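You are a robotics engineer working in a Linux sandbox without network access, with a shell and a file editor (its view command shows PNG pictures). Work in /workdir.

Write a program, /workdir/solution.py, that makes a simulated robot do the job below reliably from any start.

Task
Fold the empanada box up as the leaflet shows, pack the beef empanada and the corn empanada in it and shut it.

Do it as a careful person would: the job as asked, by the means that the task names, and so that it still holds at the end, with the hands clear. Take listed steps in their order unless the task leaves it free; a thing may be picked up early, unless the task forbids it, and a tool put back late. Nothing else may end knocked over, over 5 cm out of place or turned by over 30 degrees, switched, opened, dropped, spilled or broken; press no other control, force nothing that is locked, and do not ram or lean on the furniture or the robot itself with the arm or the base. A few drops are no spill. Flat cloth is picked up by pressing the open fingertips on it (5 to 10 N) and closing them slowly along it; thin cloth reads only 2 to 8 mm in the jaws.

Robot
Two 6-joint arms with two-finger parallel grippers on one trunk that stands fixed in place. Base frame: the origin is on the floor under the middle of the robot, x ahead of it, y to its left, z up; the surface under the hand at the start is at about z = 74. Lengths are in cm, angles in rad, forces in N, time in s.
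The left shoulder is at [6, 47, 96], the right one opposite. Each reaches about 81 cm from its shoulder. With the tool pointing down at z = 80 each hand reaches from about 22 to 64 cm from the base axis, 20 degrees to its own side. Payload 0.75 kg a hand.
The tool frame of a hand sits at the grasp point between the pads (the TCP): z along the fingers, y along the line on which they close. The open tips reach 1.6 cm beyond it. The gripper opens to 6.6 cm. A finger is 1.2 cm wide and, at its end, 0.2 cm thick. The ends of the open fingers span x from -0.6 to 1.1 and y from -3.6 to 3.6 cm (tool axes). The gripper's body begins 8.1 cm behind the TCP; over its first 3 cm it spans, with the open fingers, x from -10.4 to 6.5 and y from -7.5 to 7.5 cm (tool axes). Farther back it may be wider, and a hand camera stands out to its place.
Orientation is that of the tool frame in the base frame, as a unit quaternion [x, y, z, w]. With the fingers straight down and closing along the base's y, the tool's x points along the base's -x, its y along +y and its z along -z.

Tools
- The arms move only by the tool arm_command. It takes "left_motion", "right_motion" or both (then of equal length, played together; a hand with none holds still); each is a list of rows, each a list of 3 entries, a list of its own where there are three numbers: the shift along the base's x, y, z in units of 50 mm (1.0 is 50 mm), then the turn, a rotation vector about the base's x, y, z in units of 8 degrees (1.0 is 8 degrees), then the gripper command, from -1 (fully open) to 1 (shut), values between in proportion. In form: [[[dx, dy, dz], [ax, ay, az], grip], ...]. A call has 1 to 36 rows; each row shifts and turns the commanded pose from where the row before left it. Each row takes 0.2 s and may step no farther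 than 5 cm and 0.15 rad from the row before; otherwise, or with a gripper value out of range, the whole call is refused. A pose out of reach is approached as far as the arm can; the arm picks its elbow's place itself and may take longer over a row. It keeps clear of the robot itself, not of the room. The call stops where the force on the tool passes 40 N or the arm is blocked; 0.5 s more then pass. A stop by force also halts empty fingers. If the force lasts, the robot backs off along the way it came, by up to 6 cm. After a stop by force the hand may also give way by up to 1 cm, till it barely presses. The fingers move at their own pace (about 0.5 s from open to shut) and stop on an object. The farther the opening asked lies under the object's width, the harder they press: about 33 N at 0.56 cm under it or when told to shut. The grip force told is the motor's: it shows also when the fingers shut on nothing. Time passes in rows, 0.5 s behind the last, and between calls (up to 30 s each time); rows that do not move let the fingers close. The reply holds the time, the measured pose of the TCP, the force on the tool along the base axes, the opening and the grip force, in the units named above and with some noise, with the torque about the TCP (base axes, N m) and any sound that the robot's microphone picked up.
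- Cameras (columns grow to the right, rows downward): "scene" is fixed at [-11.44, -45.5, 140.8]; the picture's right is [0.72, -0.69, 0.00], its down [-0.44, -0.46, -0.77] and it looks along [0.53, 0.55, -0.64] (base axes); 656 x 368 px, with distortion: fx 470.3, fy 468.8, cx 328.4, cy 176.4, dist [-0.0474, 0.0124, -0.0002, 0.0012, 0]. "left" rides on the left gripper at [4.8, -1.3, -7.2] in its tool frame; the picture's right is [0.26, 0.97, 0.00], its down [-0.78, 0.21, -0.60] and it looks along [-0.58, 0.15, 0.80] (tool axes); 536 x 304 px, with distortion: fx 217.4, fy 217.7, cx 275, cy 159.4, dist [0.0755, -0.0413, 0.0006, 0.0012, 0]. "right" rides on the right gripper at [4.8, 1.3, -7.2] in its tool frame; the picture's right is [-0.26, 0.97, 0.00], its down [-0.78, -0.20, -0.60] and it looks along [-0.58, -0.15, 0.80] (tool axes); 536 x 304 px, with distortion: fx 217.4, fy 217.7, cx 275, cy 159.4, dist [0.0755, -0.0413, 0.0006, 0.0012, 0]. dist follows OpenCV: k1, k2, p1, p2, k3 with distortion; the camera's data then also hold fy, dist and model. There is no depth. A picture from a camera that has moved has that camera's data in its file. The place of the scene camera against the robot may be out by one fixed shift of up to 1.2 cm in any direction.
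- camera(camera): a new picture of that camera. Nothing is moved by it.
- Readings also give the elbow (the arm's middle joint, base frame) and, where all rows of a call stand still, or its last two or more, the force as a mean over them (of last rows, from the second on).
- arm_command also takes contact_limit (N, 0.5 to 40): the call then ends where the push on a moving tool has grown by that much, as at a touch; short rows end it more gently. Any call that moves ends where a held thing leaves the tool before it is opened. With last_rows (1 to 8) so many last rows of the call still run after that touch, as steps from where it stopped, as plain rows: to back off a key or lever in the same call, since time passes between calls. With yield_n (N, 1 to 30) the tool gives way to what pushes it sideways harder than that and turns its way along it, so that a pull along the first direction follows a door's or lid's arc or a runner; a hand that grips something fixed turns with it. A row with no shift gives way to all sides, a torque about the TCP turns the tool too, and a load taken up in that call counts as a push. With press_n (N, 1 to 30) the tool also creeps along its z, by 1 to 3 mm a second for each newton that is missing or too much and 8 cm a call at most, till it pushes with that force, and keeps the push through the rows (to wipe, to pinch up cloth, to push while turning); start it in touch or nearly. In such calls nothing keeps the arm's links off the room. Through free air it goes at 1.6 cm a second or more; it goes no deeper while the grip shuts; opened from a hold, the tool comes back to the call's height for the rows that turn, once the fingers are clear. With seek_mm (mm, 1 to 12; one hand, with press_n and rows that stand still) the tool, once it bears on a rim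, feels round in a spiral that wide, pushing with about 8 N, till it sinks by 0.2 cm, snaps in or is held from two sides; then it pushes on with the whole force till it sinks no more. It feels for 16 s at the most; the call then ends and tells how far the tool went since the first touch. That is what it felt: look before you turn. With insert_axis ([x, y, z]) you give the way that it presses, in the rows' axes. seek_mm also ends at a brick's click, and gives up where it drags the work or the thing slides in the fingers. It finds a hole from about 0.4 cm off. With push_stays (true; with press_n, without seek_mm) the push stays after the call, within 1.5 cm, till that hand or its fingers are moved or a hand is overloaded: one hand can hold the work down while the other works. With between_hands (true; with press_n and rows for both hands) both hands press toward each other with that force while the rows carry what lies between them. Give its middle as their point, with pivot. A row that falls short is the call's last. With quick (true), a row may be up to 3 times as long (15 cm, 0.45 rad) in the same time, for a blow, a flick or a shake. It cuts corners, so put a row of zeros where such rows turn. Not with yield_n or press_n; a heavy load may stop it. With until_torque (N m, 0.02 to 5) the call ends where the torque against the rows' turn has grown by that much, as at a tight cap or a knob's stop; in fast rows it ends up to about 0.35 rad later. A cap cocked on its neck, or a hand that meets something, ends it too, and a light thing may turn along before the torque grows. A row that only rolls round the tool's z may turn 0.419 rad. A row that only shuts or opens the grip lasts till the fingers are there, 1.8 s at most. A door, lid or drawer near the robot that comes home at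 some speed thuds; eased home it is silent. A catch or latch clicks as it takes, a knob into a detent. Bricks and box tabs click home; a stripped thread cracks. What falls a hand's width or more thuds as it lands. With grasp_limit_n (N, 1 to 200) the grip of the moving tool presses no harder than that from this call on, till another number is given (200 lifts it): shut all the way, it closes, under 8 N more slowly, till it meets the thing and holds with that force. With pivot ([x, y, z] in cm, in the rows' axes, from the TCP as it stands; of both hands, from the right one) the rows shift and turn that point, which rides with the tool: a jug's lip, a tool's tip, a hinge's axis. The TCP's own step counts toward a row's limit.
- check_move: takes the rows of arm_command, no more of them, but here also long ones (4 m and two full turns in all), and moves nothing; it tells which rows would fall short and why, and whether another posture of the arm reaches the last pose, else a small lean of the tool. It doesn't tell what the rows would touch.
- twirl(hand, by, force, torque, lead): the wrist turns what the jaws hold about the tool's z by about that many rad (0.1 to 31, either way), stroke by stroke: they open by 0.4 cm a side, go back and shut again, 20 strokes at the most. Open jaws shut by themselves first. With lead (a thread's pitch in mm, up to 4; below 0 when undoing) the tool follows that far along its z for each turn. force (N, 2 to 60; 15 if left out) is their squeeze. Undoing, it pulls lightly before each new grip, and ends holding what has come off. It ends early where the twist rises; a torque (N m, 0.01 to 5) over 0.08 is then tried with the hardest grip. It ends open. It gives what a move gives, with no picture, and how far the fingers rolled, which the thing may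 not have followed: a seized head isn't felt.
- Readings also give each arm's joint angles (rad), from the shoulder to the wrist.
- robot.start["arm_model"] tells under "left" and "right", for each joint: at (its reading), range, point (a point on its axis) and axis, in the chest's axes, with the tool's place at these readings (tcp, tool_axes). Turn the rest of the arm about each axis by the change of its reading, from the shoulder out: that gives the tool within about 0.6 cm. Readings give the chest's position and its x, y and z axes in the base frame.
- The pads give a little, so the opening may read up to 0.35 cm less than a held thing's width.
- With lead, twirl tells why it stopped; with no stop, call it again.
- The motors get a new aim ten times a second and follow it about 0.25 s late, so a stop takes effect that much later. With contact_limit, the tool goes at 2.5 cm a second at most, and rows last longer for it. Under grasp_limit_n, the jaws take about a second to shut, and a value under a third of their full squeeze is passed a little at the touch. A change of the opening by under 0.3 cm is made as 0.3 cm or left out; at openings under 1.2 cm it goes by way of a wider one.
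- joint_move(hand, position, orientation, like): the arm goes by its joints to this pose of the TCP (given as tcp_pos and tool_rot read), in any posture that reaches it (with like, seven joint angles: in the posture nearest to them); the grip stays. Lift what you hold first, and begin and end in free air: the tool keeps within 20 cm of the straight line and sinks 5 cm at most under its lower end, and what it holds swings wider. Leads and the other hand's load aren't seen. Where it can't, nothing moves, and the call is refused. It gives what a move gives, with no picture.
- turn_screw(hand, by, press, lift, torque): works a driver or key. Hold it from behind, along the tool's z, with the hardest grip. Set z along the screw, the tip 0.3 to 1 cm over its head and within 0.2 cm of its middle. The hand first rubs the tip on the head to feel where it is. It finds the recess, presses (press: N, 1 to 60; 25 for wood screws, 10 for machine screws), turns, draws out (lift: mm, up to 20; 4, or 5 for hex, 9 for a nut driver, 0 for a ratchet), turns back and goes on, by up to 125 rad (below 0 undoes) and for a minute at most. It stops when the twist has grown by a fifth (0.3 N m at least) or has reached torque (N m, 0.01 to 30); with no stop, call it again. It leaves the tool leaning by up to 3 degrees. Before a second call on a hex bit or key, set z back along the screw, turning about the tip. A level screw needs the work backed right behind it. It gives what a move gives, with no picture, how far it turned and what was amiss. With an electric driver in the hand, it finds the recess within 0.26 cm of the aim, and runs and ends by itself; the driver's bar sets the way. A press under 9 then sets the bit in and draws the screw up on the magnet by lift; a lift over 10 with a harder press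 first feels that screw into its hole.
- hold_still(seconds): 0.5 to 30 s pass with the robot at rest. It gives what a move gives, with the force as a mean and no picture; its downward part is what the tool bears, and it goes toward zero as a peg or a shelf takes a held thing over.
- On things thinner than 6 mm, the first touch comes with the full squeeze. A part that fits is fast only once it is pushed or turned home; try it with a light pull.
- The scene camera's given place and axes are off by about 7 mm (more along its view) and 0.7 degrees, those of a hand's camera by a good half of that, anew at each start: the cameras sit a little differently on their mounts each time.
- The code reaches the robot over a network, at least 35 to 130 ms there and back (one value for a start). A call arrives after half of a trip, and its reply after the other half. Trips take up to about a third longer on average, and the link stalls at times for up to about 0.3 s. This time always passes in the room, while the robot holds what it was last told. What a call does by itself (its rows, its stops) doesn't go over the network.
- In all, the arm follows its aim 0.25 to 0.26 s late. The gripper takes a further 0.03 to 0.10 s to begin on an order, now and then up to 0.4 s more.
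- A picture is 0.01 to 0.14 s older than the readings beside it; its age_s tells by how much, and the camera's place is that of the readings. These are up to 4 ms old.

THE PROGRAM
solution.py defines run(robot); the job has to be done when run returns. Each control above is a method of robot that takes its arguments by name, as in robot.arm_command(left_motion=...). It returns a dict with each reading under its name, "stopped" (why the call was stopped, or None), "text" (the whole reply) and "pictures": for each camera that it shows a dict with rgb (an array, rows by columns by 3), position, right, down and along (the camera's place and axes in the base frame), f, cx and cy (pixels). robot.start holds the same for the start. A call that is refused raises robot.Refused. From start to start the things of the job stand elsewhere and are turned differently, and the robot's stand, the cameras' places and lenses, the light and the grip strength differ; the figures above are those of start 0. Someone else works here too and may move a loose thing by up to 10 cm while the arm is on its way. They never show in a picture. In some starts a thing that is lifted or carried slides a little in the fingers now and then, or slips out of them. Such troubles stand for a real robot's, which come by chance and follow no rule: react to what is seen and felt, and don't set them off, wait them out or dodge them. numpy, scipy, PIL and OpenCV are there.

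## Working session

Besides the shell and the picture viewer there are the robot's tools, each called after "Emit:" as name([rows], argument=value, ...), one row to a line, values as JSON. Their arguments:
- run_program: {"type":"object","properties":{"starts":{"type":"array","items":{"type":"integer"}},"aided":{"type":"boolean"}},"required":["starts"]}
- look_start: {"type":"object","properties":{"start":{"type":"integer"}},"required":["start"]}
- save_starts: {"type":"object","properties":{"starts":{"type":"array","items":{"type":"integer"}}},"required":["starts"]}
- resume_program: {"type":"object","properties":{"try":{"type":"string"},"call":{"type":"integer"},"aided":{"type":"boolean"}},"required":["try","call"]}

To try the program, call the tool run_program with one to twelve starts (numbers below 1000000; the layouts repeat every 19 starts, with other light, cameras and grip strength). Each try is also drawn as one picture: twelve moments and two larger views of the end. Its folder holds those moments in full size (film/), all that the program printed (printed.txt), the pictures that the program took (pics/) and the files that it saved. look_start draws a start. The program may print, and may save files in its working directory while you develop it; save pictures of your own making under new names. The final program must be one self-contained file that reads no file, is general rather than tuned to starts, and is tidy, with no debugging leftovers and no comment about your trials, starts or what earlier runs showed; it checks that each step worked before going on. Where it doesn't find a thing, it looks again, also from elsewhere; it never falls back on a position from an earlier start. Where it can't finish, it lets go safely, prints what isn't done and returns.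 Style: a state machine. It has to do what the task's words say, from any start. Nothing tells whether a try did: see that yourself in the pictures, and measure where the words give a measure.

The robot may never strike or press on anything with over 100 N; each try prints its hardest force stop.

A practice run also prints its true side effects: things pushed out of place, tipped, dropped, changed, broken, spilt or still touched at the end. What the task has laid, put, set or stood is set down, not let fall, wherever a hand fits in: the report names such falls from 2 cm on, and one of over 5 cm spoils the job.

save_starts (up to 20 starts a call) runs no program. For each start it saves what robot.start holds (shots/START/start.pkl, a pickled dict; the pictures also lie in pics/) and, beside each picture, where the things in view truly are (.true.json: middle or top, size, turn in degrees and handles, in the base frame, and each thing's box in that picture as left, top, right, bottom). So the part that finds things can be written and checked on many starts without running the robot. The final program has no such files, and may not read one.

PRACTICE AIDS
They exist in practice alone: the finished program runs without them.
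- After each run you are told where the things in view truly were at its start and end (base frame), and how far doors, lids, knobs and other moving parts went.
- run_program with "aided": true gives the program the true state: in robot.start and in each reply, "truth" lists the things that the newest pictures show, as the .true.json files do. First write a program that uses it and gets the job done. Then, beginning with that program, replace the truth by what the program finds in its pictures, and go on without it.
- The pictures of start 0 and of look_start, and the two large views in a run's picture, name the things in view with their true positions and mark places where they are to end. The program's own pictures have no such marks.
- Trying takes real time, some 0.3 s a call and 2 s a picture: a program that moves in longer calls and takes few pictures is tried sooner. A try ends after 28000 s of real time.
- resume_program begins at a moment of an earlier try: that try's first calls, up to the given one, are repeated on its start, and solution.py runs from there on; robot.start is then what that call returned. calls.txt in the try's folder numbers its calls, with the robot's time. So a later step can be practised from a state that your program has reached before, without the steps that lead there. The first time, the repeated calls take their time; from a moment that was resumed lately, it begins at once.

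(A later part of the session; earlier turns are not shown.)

View /workdir/runs/079_start34/film.png

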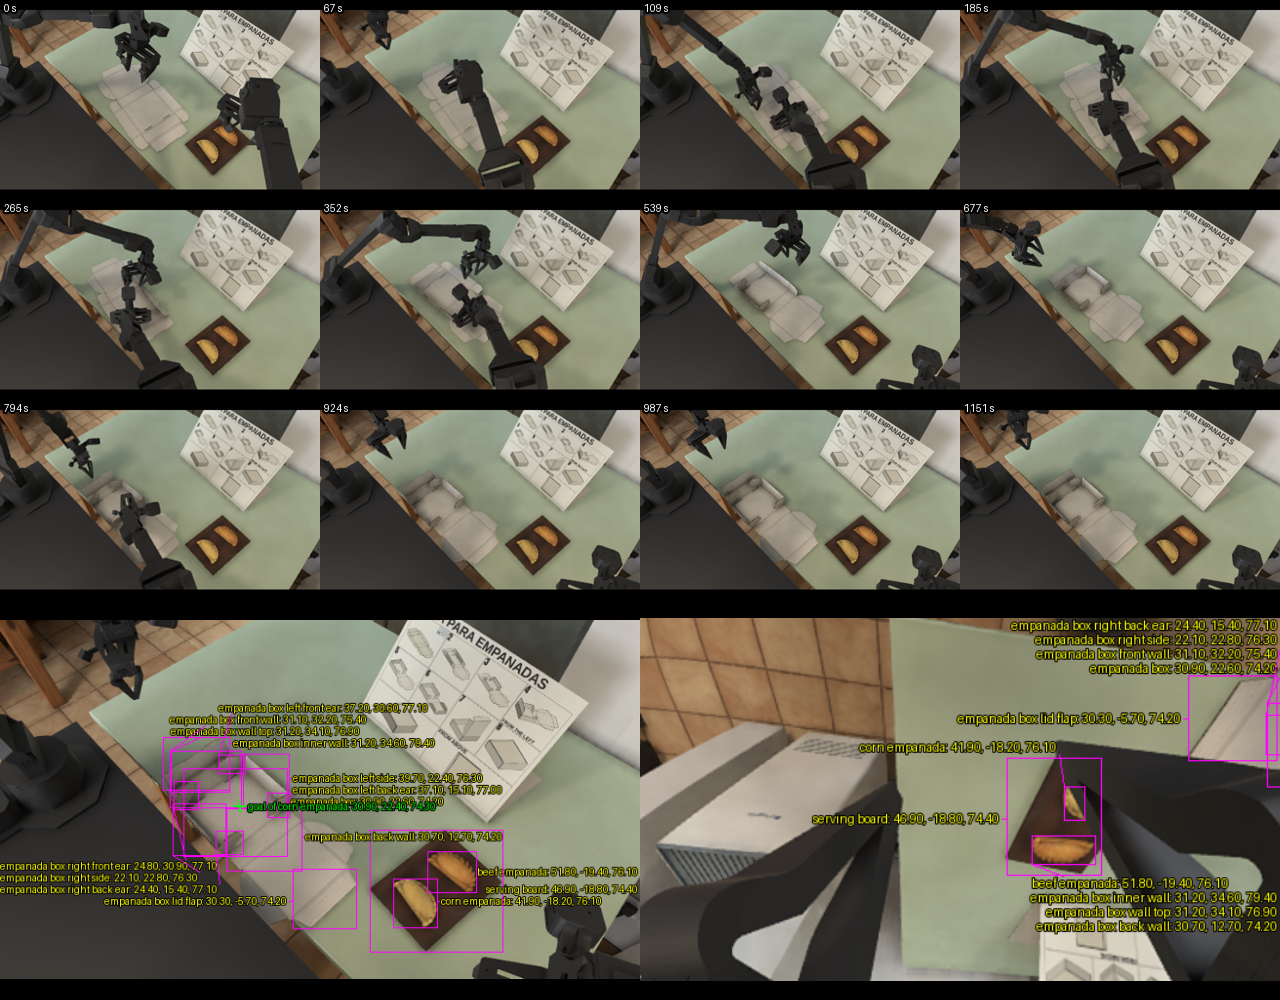

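View /workdir/v/a.png

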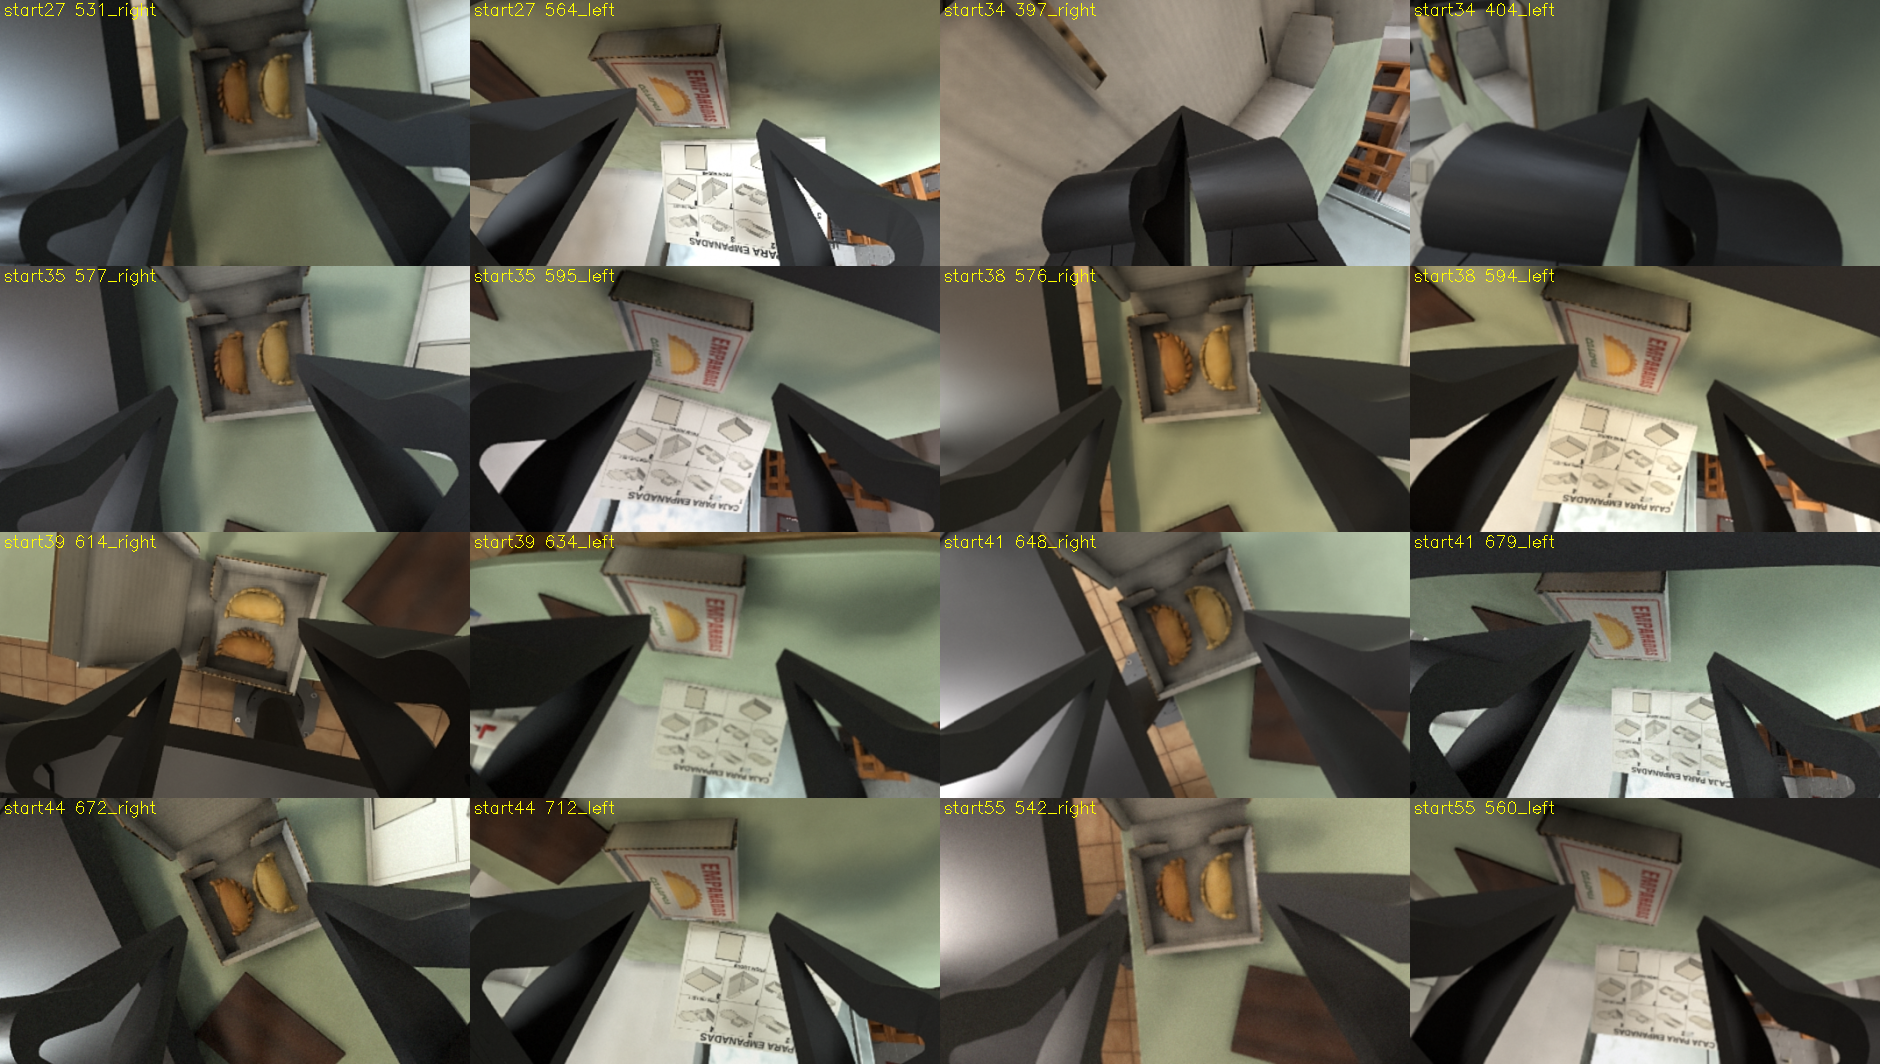

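```bash
cd /workdir; stat -c '%y %n' runs/079_*/calls.txt runs/079_*/solution.py | sort | cut -c12-19,36-; sed -n 245,372p runs/079_start34/calls.txt | cut -c1-200; ls runs/079_start34/pics | grep png | tail -50 | tr '\n' ' '
```

```text
00:00:00 runs/079_start27/calls.txt
00:00:00 runs/079_start34/calls.txt
00:00:00 runs/079_start35/calls.txt
00:00:00 runs/079_start38/calls.txt
00:00:00 runs/079_start39/calls.txt
00:00:00 runs/079_start41/calls.txt
00:00:00 runs/079_start44/calls.txt
00:00:00 runs/079_start55/calls.txt
18:15:35 runs/079_start44/solution.py
18:15:35 runs/079_start39/solution.py
18:15:37 runs/079_start27/solution.py
18:15:37 runs/079_start41/solution.py
18:16:06 runs/079_start35/solution.py
18:16:07 runs/079_start34/solution.py
18:16:08 runs/079_start38/solution.py
18:16:10 runs/079_start55/solution.py
245 796.4 s arm_command
246 801.5 s arm_command
247 804.1 s arm_command
248 808.5 s arm_command
249 811.1 s arm_command
250 813.6 s arm_command
251 816.0 s arm_command
252 821.4 s arm_command
253 824.9 s arm_command
254 825.0 s camera
255 825.1 s camera
256 830.0 s arm_command
257 835.8 s arm_command
258 835.9 s camera
259 837.9 s arm_command
260 839.2 s arm_command
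261 840.6 s arm_command
262 844.2 s arm_command
263 844.2 s camera
264 846.1 s arm_command
265 851.4 s arm_command
266 854.0 s arm_command
267 858.1 s arm_command
268 860.5 s arm_command
269 863.2 s arm_command
270 865.5 s arm_command
271 870.7 s arm_command
272 874.3 s arm_command
273 874.3 s camera
274 874.4 s camera
275 879.5 s arm_command
276 885.3 s arm_command
277 885.3 s camera
278 887.5 s arm_command
279 888.8 s arm_command
280 890.2 s arm_command
281 893.8 s arm_command
282 894.0 s camera
283 895.9 s arm_command
284 901.4 s arm_command
285 903.8 s arm_command
286 908.1 s arm_command
287 910.4 s arm_command
288 912.8 s arm_command
289 915.1 s arm_command
290 920.3 s arm_command
291 923.8 s arm_command
292 923.9 s camera
293 924.0 s camera
294 942.0 s arm_command
295 948.1 s arm_command
296 948.1 s camera
297 950.1 s arm_command
298 951.5 s arm_command
299 952.9 s arm_command
300 956.5 s arm_command
301 956.5 s camera
302 958.4 s arm_command
303 964.0 s arm_command
304 966.3 s arm_command
305 970.5 s arm_command
306 972.9 s arm_command
307 975.2 s arm_command
308 977.6 s arm_command
309 983.0 s arm_command
310 986.5 s arm_command
311 986.6 s camera
312 986.7 s camera
313 991.8 s arm_command
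314 997.6 s arm_command
315 997.7 s camera
316 999.7 s arm_command
317 1001.1 s arm_command
318 1002.5 s arm_command
319 1006.1 s arm_command
320 1006.1 s camera
321 1008.0 s arm_command
322 1013.5 s arm_command
323 1015.7 s arm_command
324 1019.7 s arm_command
325 1022.1 s arm_command
326 1024.5 s arm_command
327 1026.8 s arm_command
328 1032.0 s arm_command
329 1035.6 s arm_command
330 1035.6 s camera
331 1035.7 s camera
332 1057.9 s arm_command
333 1064.0 s arm_command
334 1064.0 s camera
335 1066.0 s arm_command
336 1067.4 s arm_command
337 1068.8 s arm_command
338 1072.4 s arm_command
339 1072.4 s camera
340 1074.3 s arm_command
341 1079.7 s arm_command
342 1081.9 s arm_command
343 1086.5 s arm_command
344 1089.0 s arm_command
345 1091.4 s arm_command
346 1093.8 s arm_command
347 1099.2 s arm_command
348 1102.7 s arm_command
349 1102.7 s camera
350 1102.8 s camera
351 1108.0 s arm_command
352 1113.8 s arm_command
353 1113.8 s camera
354 1115.9 s arm_command
355 1117.2 s arm_command
356 1118.6 s arm_command
357 1122.2 s arm_command
358 1123.0 s joint_move
359 1123.9 s arm_command
360 1124.0 s camera
361 1125.8 s arm_command
362 1127.2 s arm_command
363 1132.7 s arm_command
364 1134.9 s arm_command
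365 1138.9 s arm_command
366 1141.3 s arm_command
367 1143.6 s arm_command
368 1146.0 s arm_command
369 1151.2 s arm_command
165_right.png 171_left.png 181_left.png 182_scene.png 185_right.png 190_left.png 201_left.png 202_scene.png 205_right.png 210_left.png 221_left.png 222_scene.png 225_right.png 230_left.png 240_left.png 241_scene.png 243_left.png 248_left.png 249_scene.png 252_right.png 257_left.png 272_left.png 273_scene.png 275_left.png 278_right.png 284_left.png 294_left.png 295_scene.png 298_right.png 303_left.png 314_left.png 315_scene.png 318_right.png 323_left.png 334_left.png 335_scene.png 338_right.png 343_left.png 354_left.png 355_scene.png 358_right.png 363_left.png 373_left.png 374_scene.png 377_right.png 382_left.png 393_left.png 394_scene.png 397_right.png 404_left.png 
```

```bash
cd /workdir; sed -n 1,215p src/f_steps.py
```

```text
# ---------------------------------------------------------------- folding

TRAY_FLAT = ('floor', 'front', 'top', 'inner', 'back')
CREASING = 20
LIFTED_FLAP = (1, 32)  # lifting the lid leaves its flap straight or buckled


def with_angle(angles, name, degrees):
    return np.where(np.arange(COUNT) == INDEX[name], rad(degrees), angles)


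def with_stand(angles, back, slope):
    """The angles with the back wall at one angle and the lid at a slope against the table."""
    return with_angle(with_angle(angles, 'back', back), 'lid', slope - back)


def lying_flat(angles, names):
    """Those of these panels that lie on the table."""
    return [name for name in names if np.abs(angles[MOVED_BY[INDEX[name]]]).sum() < rad(6)]


class EdgeLift(Job):
    """Carries a flat panel's edge up on a leaning fingertip."""

    PUSH, CARRY, GAP = 9.0, 40, OPEN

    def __init__(self, name, width, places, leans, skews=(0, -30, 30)):
        i = INDEX[name]
        self.name, self.width, self.hinge, self.out, self.axis = name, width, HINGE[i], OUT[i], AXIS[i]
        self.ways = [(place, skew, side, lean) for place in places for skew in skews for side in (1, -1)
                     for lean in leans]

    def like(self, way):
        return -abs(way[1]) / 150 - way[3] / 150

    def load(self, way, spots):
        return self.PUSH * np.abs((spots - self.hinge) @ self.axis - way[0])

    def tool(self, way):
        """The tool's axes, and the leading corner of its lower fingertip."""
        _, skew, side, lean = way[:4]
        out = turn_z(rad(skew)) @ self.out
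        R = tool_axes(leaning(-out, lean), side * out)
        return R, finger(side, self.GAP) - 0.5 * EX * np.sign(np.round(R[:, 0] @ self.out, 3))

    def at(self, way, out, height):
        return self.hinge + way[0] * self.axis + out * self.out + (height - HALF) * UP

    def along(self, degrees):
        return np.cos(rad(degrees)) * self.out + np.sin(rad(degrees)) * UP

    def on(self, way, degrees, radius, under=0.0):
        return self.hinge + way[0] * self.axis + radius * self.along(degrees) - under * self.along(degrees + 90)

    def hover(self, way):
        R, pivot = self.tool(way)
        return self.at(way, self.width + 0.7, 4.0), R, pivot, self.GAP

    def touch_down(self, rig, arm, way):
        """Set the fingertip on the table outside the edge, and take the table's level from that."""
        landing, arm.felt = self.at(way, self.width + 0.6, 0), ZERO
        path = rig.path(arm).to(landing + 0.7 * UP, *self.tool(way), self.GAP)
        rig.play(path.to(landing, push=-4 * UP, step=0.25).to(rows=1))
        rig.feel_on(arm, -UP, 0)
        arm.felt = arm.felt + rig.miss(arm) * UP

    def lift_edge(self, rig, arm, holder, way):
        """Press on the edge and carry it up far enough to leave a lasting bend."""
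        rig.play(rig.path(arm).to(self.at(way, self.width, 0), push=-self.PUSH * self.out - 2 * UP, rows=6),
                 rig.path(holder).to(rows=2).to(push=self.press + (self.PUSH - 5) * self.out, rows=4))
        rig.feel_on(arm, -self.out, 0.12)
        path = rig.path(arm)
        for height in np.concatenate([np.arange(1, 7) * 0.07, np.arange(0.7, rad(self.CARRY) * self.width, 0.35)]):
            degrees = deg(height / self.width)
            path.put(self.on(way, degrees, self.width, HALF), path.R, push=-self.PUSH * self.along(degrees)
                     + min(self.PUSH / 4, 6 * height - 2) * self.along(degrees + 90))
        rig.play(path)

    def take_edge(self, rig, arm, holder, way, point, R, raised):
        """Lift the edge unless it is `raised`, get a finger under it and grip at `point`."""
        for attempt in range(4):
            self.touch_down(rig, arm, way)
            if attempt or not raised:
                self.lift_edge(rig, arm, holder, way)
                rig.play(rig.path(arm).to(self.on(way, 0.6 * self.CARRY, self.width + 0.6), push=ZERO, rows=4)
                         .to(self.at(way, self.width + 0.9, 0.5), step=1.0),
                         rig.path(holder).to(push=self.press, rows=4))
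            path = rig.path(arm).to(self.at(way, self.width + 0.9, 0.5), R, finger(way[2]), push=ZERO)
            path.to(self.at(way, self.width - 0.9, 0.55), rows=3).to(point, pivot=TIP, gap=4.0, rows=3)
            rig.play(path.to(gap=0, rows=4).to(rows=2))
            if arm.holds_card():
                return
            rig.play(rig.path(arm).to(gap=OPEN, rows=2).to(*EdgeLift.hover(self, way)))
        raise Trouble('the edge did not come up')


class SideStart(EdgeLift):
    """Gets a side off the table: lifts the tip of one of its ears, grips that and pulls the side up by it."""

    PUSH, CARRY, RAISE = 7.0, 45, 42

    def __init__(self, ear, angles):
        super().__init__(ear, WIDTH[INDEX[ear]], (0,), (14, 26), (0, -25, 25))
        self.ways = [(*way, slant) for way in self.ways for slant in (0, 14, 28)]
        self.side = PARENT[INDEX[ear]]
        self.outcome = {NAMES[self.side]: 11, ear: 9}
        panels = ('floor', 'back', 'lid') if 'back' in ear else ('floor', 'front')
        self.prepare(holds_on(panels, standing_points(angles, with_angle(angles, NAMES[self.side], self.RAISE))))

    def like(self, way):
        return super().like(way) - way[4] / 200

    def load(self, way, spots):
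        return np.maximum(super().load(way, spots), np.interp(spots @ self.out, (-7, 5, 11, 14), (144, 0, 30, 75)))

    def grip(self, way, raised=0.0):
        """The fingertips' place and the tool's axes on the ear, with the side at this angle."""
        slope, swing = 90 - max(way[3], 33), turn(rad(raised) * AXIS[self.side])
        fingers = -np.cos(rad(way[4])) * self.along(slope) - np.sin(rad(way[4])) * OUT[self.side]
        return (HINGE[self.side] + swing @ (self.on(way, slope, 2.6) - HINGE[self.side]),
                swing @ tool_axes(fingers, -way[2] * self.along(slope + 90)))

    def flatten(self, way, out, height):
        return self.at(way, out, height) - 0.8 * OUT[self.side], self.tool(way)[0], TIP, 0

    def keys(self, way):
        (R, pivot), (point, axes) = self.tool(way), self.grip(way, 15)
        return tool_keys([(self.at(way, self.width + 1, 0), R, pivot, OPEN),
                          (self.on(way, self.CARRY, self.width), R, pivot, OPEN),
                          *((*self.grip(way, raised), TIP, 3) for raised in np.linspace(0, self.RAISE, 4)),
                          (point - 4.5 * axes[:, 2], axes, TIP, 3), self.flatten(way, 3.7, 0.35)])

    def perform(self, rig, arm, holder, way):
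        self.take_edge(rig, arm, holder, way, *self.grip(way), rig.belief.angle(self.name) > 12)
        path = rig.path(arm)
        for raised in (*np.linspace(5, self.RAISE, 7), self.RAISE, self.RAISE, 30, 22, 15):
            point, R = self.grip(way, raised)
            tangent = unit(np.cross(AXIS[self.side], point - HINGE[self.side]))
            path.put(point, R, push=min(4.5, raised / 3) * tangent)
        rig.play(path)
        path = rig.path(arm).to(gap=3.0, push=ZERO, rows=3).by(-4.5 * R[:, 2])
        path.to(*self.flatten(way, 2.8, 5)).to(*self.flatten(way, 3.0, 1.6), step=1.2)
        rig.play(path.to(*self.flatten(way, 3.7, 0.35), push=-7 * UP, rows=4).to(rows=2))
        rig.wait(CREASING / 2)
        rig.play(rig.path(arm).by(4 * UP, push=ZERO))


class Fold(EdgeLift):
    """Gets a finger under a side that has been started and folds it over, so that it springs back to upright."""

    OVER = 136

    def __init__(self, name, angles):
        super().__init__(name, WIDTH[INDEX[name]], (-5.7, 0, 5.7), (22,))
        self.outcome, self.watched = {name: 82}, [name]
        self.bent_end = np.sign(angles[INDEX['back ear' + name[-1]]] - angles[INDEX['front ear' + name[-1]]])
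        self.prepare(holds_on(lying_flat(angles, ('floor', 'front', 'back', 'lid')),
                              standing_points(*(with_angle(angles, name, a) for a in (30, 90, self.OVER)))))

    def load(self, way, spots):
        y, pushed = spots[:, 1], self.at(way, 0, 0)[1]
        tipping = np.select([y > 12.15, y > 7.65, y < -7.65], [12.15 - pushed, 7.65 - pushed, pushed + 7.65])
        pinning_ear = (y * self.bent_end > 1) & (y < 13)
        return np.max([0.7 * super().load(way, spots), 10 * tipping, 100 * pinning_ear], 0)

    def keys(self, way):
        R, pivot = self.tool(way)
        points = (self.at(way, self.width + 0.8, 0), self.on(way, 70, self.width + 2),
                  self.on(way, self.OVER, self.width - 1, 0.3))
        return [(point - R @ pivot, R, OPEN) for point in points]

    def perform(self, rig, arm, holder, way):
        self.touch_down(rig, arm, way)
        radius = self.width - 1.1

        def sweep(path, angles):
            for degrees in angles:
                path.put(self.on(way, degrees, radius + np.interp(degrees, (15, 60), (0.6, 0)), 0.2), path.R,
                         push=(2 + 8 * (degrees / 176)**2) * self.along(degrees + 90))
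            return path

        path = rig.path(arm).to(self.at(way, self.width - 0.5, 0.1), push=-2 * self.out, rows=6)
        rig.play(sweep(path, [7, 12, *np.linspace(19, self.OVER, 14)]).to(rows=2))
        rig.wait(CREASING)
        path = sweep(rig.path(arm), np.linspace(self.OVER - 10, 100, 4))
        rig.play(path.to(self.on(way, 65, radius + 0.5, 0.3), push=ZERO, rows=3).by(4 * UP))


class Twist(Job):
    """Grips a panel that stands free and twists it round its crease.

    The fingertips go to `spot` of the flat blank; they point along `down`, slanted toward the crease.
    The closing jaws themselves bend the panel as far as FROM.
    """

    FROM, LOOSE = 0, 3.0

    def __init__(self, name, angles, spot, down, slants, holds):
        self.name, self.angles, self.spot, self.down = name, angles, vec(*spot, HALF), down
        self.outcome, self.watched = {name: 0.59 * self.OVER}, [name]
        self.now = max(deg(angles[INDEX[name]]), self.FROM)
        self.sweep = np.linspace(self.now, self.OVER, 7)
        self.ways = [(slant, side) for slant in slants for side in (1, -1)]
        self.prepare(holds_on(lying_flat(angles, holds), standing_points(*map(self.state, self.sweep))))

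    def state(self, degrees):
        return with_angle(self.angles, self.name, degrees)

    def like(self, way):
        return -abs(way[0] - self.ways[0][0]) / 100

    def load(self, way, spots):
        return 2 * norm(spots - self.grip(way, 90)[0], axis=1)
```

```bash
cd /workdir; sed -n 520,622p src/f_steps.py
```

```text
        lid = 0.85 * deg(angles[INDEX['lid']])  # a raised lid gives way
        self.prepare(holds_from_behind(standing_points(with_angle(angles, 'lid', lid))))

    def load(self, way, spots):
        return np.maximum(super().load(way, spots), 10 + 14 * spots[:, 1])

    def axes(self, way, lean):
        return tool_axes(leaning(EY, lean), way[2] * self.out)


class TopCrease(FrontJob):
    """Creases the top of the front wall.

    The inner wall is gripped and drawn up till it is in line with the front wall. The pads then take hold across the
    inner wall's crease and keep that flat, so that twisting them bends the other one.
    A stop is the front wall's angle and the inner wall's slope.
    """

    PUSH, CARRY = 11.0, 50
    IN_LINE, LOOSE = (70, 70), (16, 92)
    TWIST, SLIDING, BEARING = (IN_LINE, (66, 102), (2, 126)), 1.8, 2.0
    outcome, watched = {'front': 20, 'top': 68, 'inner': 8}, ('front', 'top', 'inner')

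    def __init__(self, angles):
        super().__init__('top', angles)

    def first(self):
        return self.front, np.clip(self.slope, 57, 100)

    def grip(self, way, stop, depth=0.0):
        """The fingertips' place and the tool's axes; at depth 1 the pads cover the inner wall's crease."""
        front, slope = stop
        reach = (1 - depth) * (0.7 * self.along(front) + 1.9 * self.along(slope)) + depth * 0.05 * self.along(slope)
        return HINGE[INDEX['front']] + WIDTH[INDEX['front']] * self.along(front) + reach, self.axes(way, 90 - slope)

    def astride(self, way, above=0.0):
        """The open fingers on both sides of an inner wall that is up already."""
        point, R = self.grip(way, self.first())
        return point - above * R[:, 2], R, TIP, OPEN

    def leave(self, way):
        point, R = self.grip(way, self.LOOSE)
        return point - 4 * R[:, 2], R, TIP, 3.0

    def keys(self, way):
        return tool_keys([(self.at(way, self.width + 1, 0), *self.tool(way), self.GAP),
                          self.hover(way) if self.flat else self.astride(way, 4), (*self.astride(way)[:3], 4),
                          (*self.grip(way, self.IN_LINE), TIP, 2),
                          *((*self.grip(way, stop, 1), TIP, 2) for stop in self.TWIST), self.leave(way)])

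    def lead(self, rig, arm, way, stops, depth, push=0.0):
        path = rig.path(arm)
        for start, end in zip(stops, stops[1:]):
            for stop in np.linspace(start, end, 2 + int(np.abs(vec(end) - start).max() / 6))[1:]:
                path.put(*self.grip(way, stop, depth), TIP, push=push * self.along(stop[0] + 90))
        return path

    def deepen(self, rig, arm, way):
        """Get the pads over the one crease but not the other; as the arm gives way, their depth is checked."""
        point, R = self.grip(way, self.TWIST[0], 1)
        aim, radius = point, point - HINGE[INDEX['front']]
        for _ in range(3):
            path = rig.path(arm).to(gap=self.SLIDING, rows=3).to(aim, R, step=0.5)
            rig.play(path.to(rows=1).to(gap=0, rows=4).to(rows=2))
            too_high = norm((radius + aim - point + rig.miss(arm))[1:]) - norm(radius)
            if not arm.holds_card():
                raise Trouble('the top of the wall is not in the fingers')
            if abs(too_high) < 0.17:
                break
            aim = aim - too_high * unit(radius)

    def perform(self, rig, arm, holder, way):
        point, R = self.grip(way, self.first())
        if self.flat:
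            self.take_edge(rig, arm, holder, way, point, R, self.slope > 15)
        else:
            self.touch_down(rig, arm, way)
            path = rig.path(arm).by(9 * UP, push=ZERO).to(*self.astride(way, 4)).to(*self.astride(way), step=1.2)
            rig.play(path.to(point, step=0.6).to(gap=0, rows=5).to(rows=2))
        if not arm.holds_card():
            raise Trouble('the inner wall is not in the fingers')
        rig.play(self.lead(rig, arm, way, (self.first(), self.IN_LINE, self.TWIST[0]), 0, self.BEARING), holding=True)
        self.deepen(rig, arm, way)
        rig.play(self.lead(rig, arm, way, self.TWIST, 1), holding=True)
        rig.wait(CREASING)
        path = self.lead(rig, arm, way, (self.TWIST[-1], self.LOOSE), 1).to(gap=3.0, rows=4)
        rig.play(path.to(*self.leave(way), step=1.2))


class TopRecrease(TopCrease):
    """The same for a wall that is curled already: it is drawn back first, and gripped anew where it rests."""

    TWIST, SLIDING, BEARING = ((36, 72), (30, 102), (2, 126)), 4.5, 0.0

    def first(self):
        return 15, 90

    def astride(self, way, above=0.0):
        edge = HINGE[INDEX['front']] + 4.85 * self.along(self.front) + 4.7 * self.along(self.slope)
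        return vec(0, max(edge[1], -11) - 2.2, edge[2] - 2 + above), self.axes(way, 0), TIP, OPEN


class FrontRoll(FrontJob):
```

```bash
cd /workdir; cat src/c_motion.py; sed -n 500,521p src/f_steps.py
```

```text
# ---------------------------------------------------------------- moving

FULL_SQUEEZE = 200


class Trouble(Exception):
    """A step did not go as it should."""


class NoWay(Trouble):
    """A hand cannot get there; nothing has been moved."""


class Path:
    """True tool poses, one per row, each with a jaw gap and the force that the tool is to exert."""

    def __init__(self, arm, origin=ZERO, axes=np.eye(3)):
        self.arm, self.origin, self.axes, self.keys = arm, origin, axes, []
        p, R = arm.aim()
        self.p, self.R = (p - origin) @ axes, axes.T @ R
        self.gap, self.push, self.pivot = arm.gap, arm.push @ axes, arm.pivot

    def put(self, point, R, pivot=None, gap=None, push=None):
        """One row that puts `pivot` (tool frame), where the push acts, at `point`."""
        self.pivot = self.pivot if pivot is None else pivot
        self.gap = self.gap if gap is None else gap
        self.push = self.push if push is None else vec(push)
        self.p, self.R = point - R @ self.pivot, R
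        self.keys.append((self.origin + self.axes @ self.p, self.axes @ R, self.gap,
                          self.axes @ self.push, self.pivot))
        return self

    def to(self, point=None, R=None, pivot=None, gap=None, push=None, step=2.5, twist=0.1, rows=1):
        """A straight line of the pivot, with an even turn and an even change of the push."""
        pivot = self.pivot if pivot is None else pivot
        start, axes, force = self.p + self.R @ pivot, self.R, self.push
        shift = ZERO if point is None else point - start
        rotation = ZERO if R is None else rotvec(R @ axes.T)
        more = ZERO if push is None else vec(push) - force
        rows = int(np.ceil(max(rows, norm(shift) / step, norm(rotation) / twist)))
        for share in np.arange(1, rows + 1) / rows:
            self.put(start + share * shift, turn(share * rotation) @ axes, pivot, gap, force + share * more)
        return self

    def by(self, shift, **options):
        return self.to(self.p + self.R @ self.pivot + shift, **options)


class Arm:
    """Turns true poses into rows, making up for the joints' friction, sag and softness."""

    def __init__(self, hand, belief):
        self.hand, self.belief = hand, belief
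        self.gap, self.push, self.pivot = OPEN, ZERO, TIP
        self.mounted, self.calibrated, self.view = False, False, None
        self.unsure = False  # after a stop the commanded pose is only known roughly
        self.felt = ZERO  # how far from its believed place this hand has felt the box to be

    def read(self, reply):
        self.read_p = vec(reply[self.hand + '_tcp_pos'])
        self.read_R = Rotation.from_quat(reply[self.hand + '_tool_rot']).as_matrix()
        self.q = inverse(self.hand, self.read_p, self.read_R)
        listed = np.delete(vec(reply[self.hand + '_joint angles']), 2)
        if not np.abs(self.q - listed).max() < 0.02:
            self.q = listed
        self.opening, self.force = reply[self.hand + '_opening'], vec(reply[self.hand + '_ft_force'])

    def pose(self):
        return self.belief.tool(self.hand, self.q)

    def point(self, pivot=TIP):
        p, R = self.pose()
        return p + R @ pivot

    def holds_card(self):
        return 0.08 < self.opening < 0.5

    def aim(self):
        return self.belief.tool(self.hand, self.aim_q)

    def lag(self, q):
        """How far the joints sag, and how far friction holds them back."""
        weight = gravity_torques(self.hand, q)
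        return (-weight * vec(0, 0.0029, 0.0024, 0.013, 0.027, 0),
                vec(0.0045, 0.003 + 0.0013 * abs(weight[1]), 0.0075, 0.0025, 0.0018, 0.004))

    def settle(self, commanded=None):
        """Aim at where the arm now is; `commanded` is the pose that the robot holds, if that has changed."""
        self.commanded = self.commanded if commanded is None else commanded
        self.aim_q, self.push = self.q, ZERO
        sag, band = self.lag(self.q)
        lead = np.nan_to_num(inverse(self.hand, *self.commanded) - self.q) - sag
        self.friction = np.clip(lead / band, -1, 1)
        self.rest = lead - band * self.friction

    def row(self, p, R, gap, push, pivot):
        """Shift and turn of the commanded pose that bring the tool to this true pose with this push."""
        self.key = p, R, gap, push, pivot
        q = self.belief.joints(self.hand, p, R)
        moved = q - self.aim_q
        self.friction = np.clip(self.friction + moved / 0.001, -1, 1)
        self.rest = self.rest * np.exp(-np.abs(moved) / 0.02)
        sag, band = self.lag(q)
        p, R, points, axes = linkage(self.hand, q)
        torques = np.cross(axes, p + R @ pivot - points) @ push / 100
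        p, R = linkage(self.hand, q + sag + band * self.friction + self.rest + torques / JOINT_STIFFNESS)[:2]
        shift, rotation = p - self.commanded[0], rotvec(R @ self.commanded[1].T)
        self.commanded, self.aim_q, self.gap, self.push, self.pivot = (p, R), q, gap, push, pivot
        return shift, rotation, 1 - 2 * gap / OPEN


class Rig:
    """The robot's two arms and three cameras."""

    def __init__(self, robot):
        self.robot, self.belief, self.room, self.wary = robot, Belief(), Room(), True
        self.clicks, self.squeeze, self.dead_ends = 0, FULL_SQUEEZE, []
        self.setbacks = defaultdict(list)  # for each kind of step and part, the stances in which it went wrong
        self.arms = {hand: Arm(hand, self.belief) for hand in SIGN}
        self.left, self.right = self.arms['left'], self.arms['right']
        self.read(robot.start)
        for arm in self.arms.values():
            arm.settle((arm.read_p, arm.read_R))

    def read(self, reply):
        self.reply = reply
        self.clicks += sum(line.count('click') for line in reply['text'].splitlines() if 'heard' in line)
        for arm in self.arms.values():
            arm.read(reply)

    def view(self, camera, picture=None):
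        view = View(picture or self.robot.camera(camera=camera)['pictures'][camera])
        view.camera = camera
        if camera in self.arms:
            arm = self.arms[camera]
            view.joints, view.mount = arm.q, (arm.read_R.T @ view.R, (view.t - arm.read_p) @ arm.read_R)
            if arm.opening > OPEN - 0.1 and not arm.mounted:
                arm.mounted = self.belief.calibrate_mount(view)
        (R, eye), shape = self.belief.camera(view), view.light.shape
        rays = view.rays(np.indices(shape)[::-1].reshape(2, -1).T, R)
        view.hands = self.hands_in(view)
        view.blank_out(view.hands | behind_plate(eye, rays).reshape(shape))
        if self.room.table is not None:
            view.backdrop = self.room.bare_table(eye, rays).reshape(shape).astype(np.float32)
        return view

    def hands_in(self, view):
        """The pixels of a view that show the robot's hands."""
        R, t = self.belief.camera(view)
        mask = np.zeros(view.light.shape, np.uint8)
        for arm in self.arms.values():
            p, axes = arm.pose()
            if arm.hand == view.camera:
                for side in (1, -1):
                    corners = (FINGER_HULL + arm.opening / 2 * EY) * [1, side, 1]
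                    pixels = view.project(p + corners @ axes.T, R, t)[0]
                    cv2.fillConvexPoly(mask, cv2.convexHull(pixels.round().astype(np.int32)), 1)
            else:
                pixels, depth = view.project(hand_balls(p, axes, arm.opening), R, t)
                for pixel, distance, radius in zip(pixels, depth, RADII):
                    if distance > 2 * radius:
                        size = int(view.focal[0] * radius / distance)
                        cv2.circle(mask, pixel.round().astype(int).tolist(), size, 1, -1)
        return mask > 0

    def path(self, arm):
        """A new path for this arm, in the box frame."""
        origin, axes = on_table(self.belief.pose)
        return Path(arm, origin + axes @ arm.felt, axes)

    def on_box(self, point):
        origin, axes = on_table(self.belief.pose)
        return (point - origin) @ axes

    def play(self, *paths, holding=False):
        """Play paths together; raises Trouble where one is out of reach or is cut short.

        Card that leaves the fingers ends the paths only if a hand was meant to be `holding` it.
        """
        length = max(len(path.keys) for path in paths)
        keys = {path.arm: path.keys + path.keys[-1:] * (length - len(path.keys)) for path in paths}
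        for arm, own in keys.items():
            q = self.belief.joints(arm.hand, *(vec([key[k] for key in own]) for k in (0, 1)), sag=False)
            if joint_margin(q, JOINT_SPARE).min() < 0:
                raise NoWay(f'out of the {arm.hand} arm\'s reach')
        for _ in range(6):
            pressing = {arm: arm.key for arm in self.arms.values() if arm not in keys and arm.push.any()}
            done = self.send(keys)
            if done is None:
                return
            for arm in self.arms.values() if self.reply['stopped'] else keys:
                arm.settle(linkage(arm.hand, arm.q + arm.lag(arm.q)[0])[:2])
                arm.unsure = True
            if holding or 'left the tool' not in (self.reply['stopped'] or ''):
                break
            keys, length = {arm: own[done:] for arm, own in keys.items()}, length - done
            keys.update({arm: [key] * length for arm, key in pressing.items()})
        raise Trouble(self.reply['stopped'] or 'a move fell short')

    def send(self, keys):
        """Command the arms through these keys; None if all went well, else how many were done."""
        rows, numbers = {arm.hand + '_motion': [] for arm in keys}, []
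        for number, moment in enumerate(zip(*keys.values())):
            steps = [arm.row(*key) for arm, key in zip(keys, moment)]
            parts = 1 + int(max(max(norm(shift) / 4.8, norm(rotation) / 0.143) for shift, rotation, _ in steps))
            numbers += [number] * parts
            for motion, (shift, rotation, grip) in zip(rows.values(), steps):
                motion += [[(shift / 5 / parts).tolist(), (deg(rotation) / 8 / parts).tolist(), float(grip)]] * parts
        for first in range(0, len(numbers), 36):
            motions = {name: motion[first:first + 36] for name, motion in rows.items()}
            self.read(self.robot.arm_command(**motions, grasp_limit_n=self.squeeze))
            if self.reply['stopped'] or 'out of reach' in self.reply['text']:
                row = re.search(r'row (\d+)', self.reply['stopped'] or '')
                return numbers[min(first + (int(row[1]) - 1 if row else 35), len(numbers) - 1)]
        return None

    def miss(self, arm):
        """How far an arm's pivot is from where it is meant to be, in the box frame."""
        p, R = arm.aim()
        return (arm.point(arm.pivot) - p - R @ arm.pivot) @ turn_z(self.belief.pose[2])

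    def feel_on(self, arm, way, slack, steps=3):
        """Let a pushing tool go on along `way` till something holds it up, and shift its paths by as much."""
        before = arm.felt
        for _ in range(steps):
            more = min(self.miss(arm) @ way - slack, 0.5)
            if more < 0.07:
                return
            arm.felt = arm.felt + more * way
            self.play(self.path(arm).by(more * way, rows=2).to(rows=2))
        if self.miss(arm) @ way - slack > 0.07:
            arm.felt = before

    def wait(self, seconds):
        self.read(self.robot.hold_still(seconds=seconds))

    def jump(self, arm, q):
        """A move by the joints through free air, which also fixes the commanded pose."""
        p, R = linkage(arm.hand, q)[:2]
        self.read(self.robot.joint_move(hand=arm.hand, position=p.tolist(), like=np.insert(q, 2, 0).tolist(),
                                        orientation=Rotation.from_matrix(R).as_quat().tolist()))
        arm.settle((p, R))
        arm.unsure = False

    def clearance(self, points):
        """Distance of points from the table, the things on it and the standing parts of the box."""
        gaps = np.minimum(self.room.clearance(points), points[..., 2] - TABLE)
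        if self.belief.has_box:
            gaps = np.minimum(gaps, cKDTree(standing_points(self.belief.angles)).query(self.on_box(points))[0])
        return gaps

    def leeway(self, arm, joints, gap):
        """The least gap between a hand at these joint angles and the things round it or the other arm."""
        other = self.arms[OTHER[arm.hand]]
        balls = vec([hand_balls(*self.belief.tool(arm.hand, q), gap) for q in joints])
        gaps = self.clearance(balls)
        balls = np.concatenate([balls, [forearm_balls(arm.hand, q) for q in joints]], 1)
        others = np.concatenate([hand_balls(*other.pose(), other.gap), forearm_balls(other.hand, other.q)])
        radii = np.concatenate([RADII, [3.3] * 4])
        return min((gaps - RADII).min(), apart(balls, radii, others[None], radii).min())

    def travel(self, arm, p, R, gap=OPEN, pivot=TIP):
        """Through free air to a tool pose in the base frame, by the lowest way that keeps clear."""
        (p0, R0), best, arm.felt = arm.aim(), None, ZERO
        for rise, drop in ((0, 0), (3, 3), (0, 8), (8, 0), (8, 8), (14, 14), (20, 20)):
            level = max(p0[2] + rise, p[2] + drop)
            stops = vec([arm.aim_q, self.belief.joints(arm.hand, vec(*p0[:2], level if rise else p0[2]), R0),
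                         self.belief.joints(arm.hand, vec(*p[:2], level if drop else p[2]), R),
                         self.belief.joints(arm.hand, p, R)])
            if joint_margin(stops[1:], JOINT_SPARE).min() < 0:
                continue
            joints = np.concatenate([np.linspace(a, b, 2 + int(np.abs((b - a) * [18, 18, 14, 9, 9, 8]).max()))[1:]
                                     for a, b in zip(stops, stops[1:]) if np.abs(b - a).max() > 0.02]
                                    + [stops[-1:]])
            leeway = min(self.leeway(arm, joints, max(gap, arm.gap)), 2.5)
            if best is None or leeway > best[0] + 0.3:
                best = leeway, joints
            if leeway >= 2.2:
                break
        if best is None or best[0] < min(0, self.leeway(arm, [arm.aim_q], max(gap, arm.gap)) - 0.3):
            raise NoWay(f'no free way for the {arm.hand} hand')
        path = Path(arm)
        for q in best[1]:
            there, axes = self.belief.tool(arm.hand, q)
            path.put(there + axes @ pivot, axes, pivot, gap, ZERO)
        self.play(path)
        if arm.unsure or np.abs((arm.q - arm.aim_q) * [1.5, 1.5, 1.2, 1, 1, 1]).max() > 0.022:
            self.jump(arm, arm.aim_q)
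            self.play(Path(arm).to(p + R @ pivot, R, rows=2))

    def approach(self, arm, point, R, pivot, gap):
        """Travel till `pivot` is at a point of the box frame, if need be by way of the parking place."""
        origin, axes = on_table(self.belief.pose)
        goal = origin + axes @ (point - R @ pivot), axes @ R, gap, pivot
        try:
            self.travel(arm, *goal)
        except NoWay:
            park(self, arm)
            self.travel(arm, *goal)
        path = rig.path(arm)
        for degrees in np.linspace(60, self.OVER, 11):
            path.to(*self.under(way, degrees))
        rig.play(path)
        rig.wait(CREASING)
        path = rig.path(arm)
        for degrees in np.linspace(self.OVER - 5, 36, 16):
            path.to(self.on(way, degrees, 15.8, HALF))
        rig.play(path.to(rows=3).by(-6 * path.R[:, 2]))


class FrontJob(EdgeLift):
    """Works on the front wall from outside, while the other hand holds the floor from behind."""

    def __init__(self, name, angles):
        self.front, self.slope = deg(angles[INDEX['front']]), deg(angles[MOVED_BY[INDEX['inner']]].sum())
        self.flat = bool(self.front < 12 and self.slope < 50)
        width, lean, self.GAP = (5.02, 22, OPEN) if self.flat else (3.8, 38, 0)
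        super().__init__('top', width, (0,), (lean,), (0,))
        self.name = name
        lid = 0.85 * deg(angles[INDEX['lid']])  # a raised lid gives way
        self.prepare(holds_from_behind(standing_points(with_angle(angles, 'lid', lid))))
```

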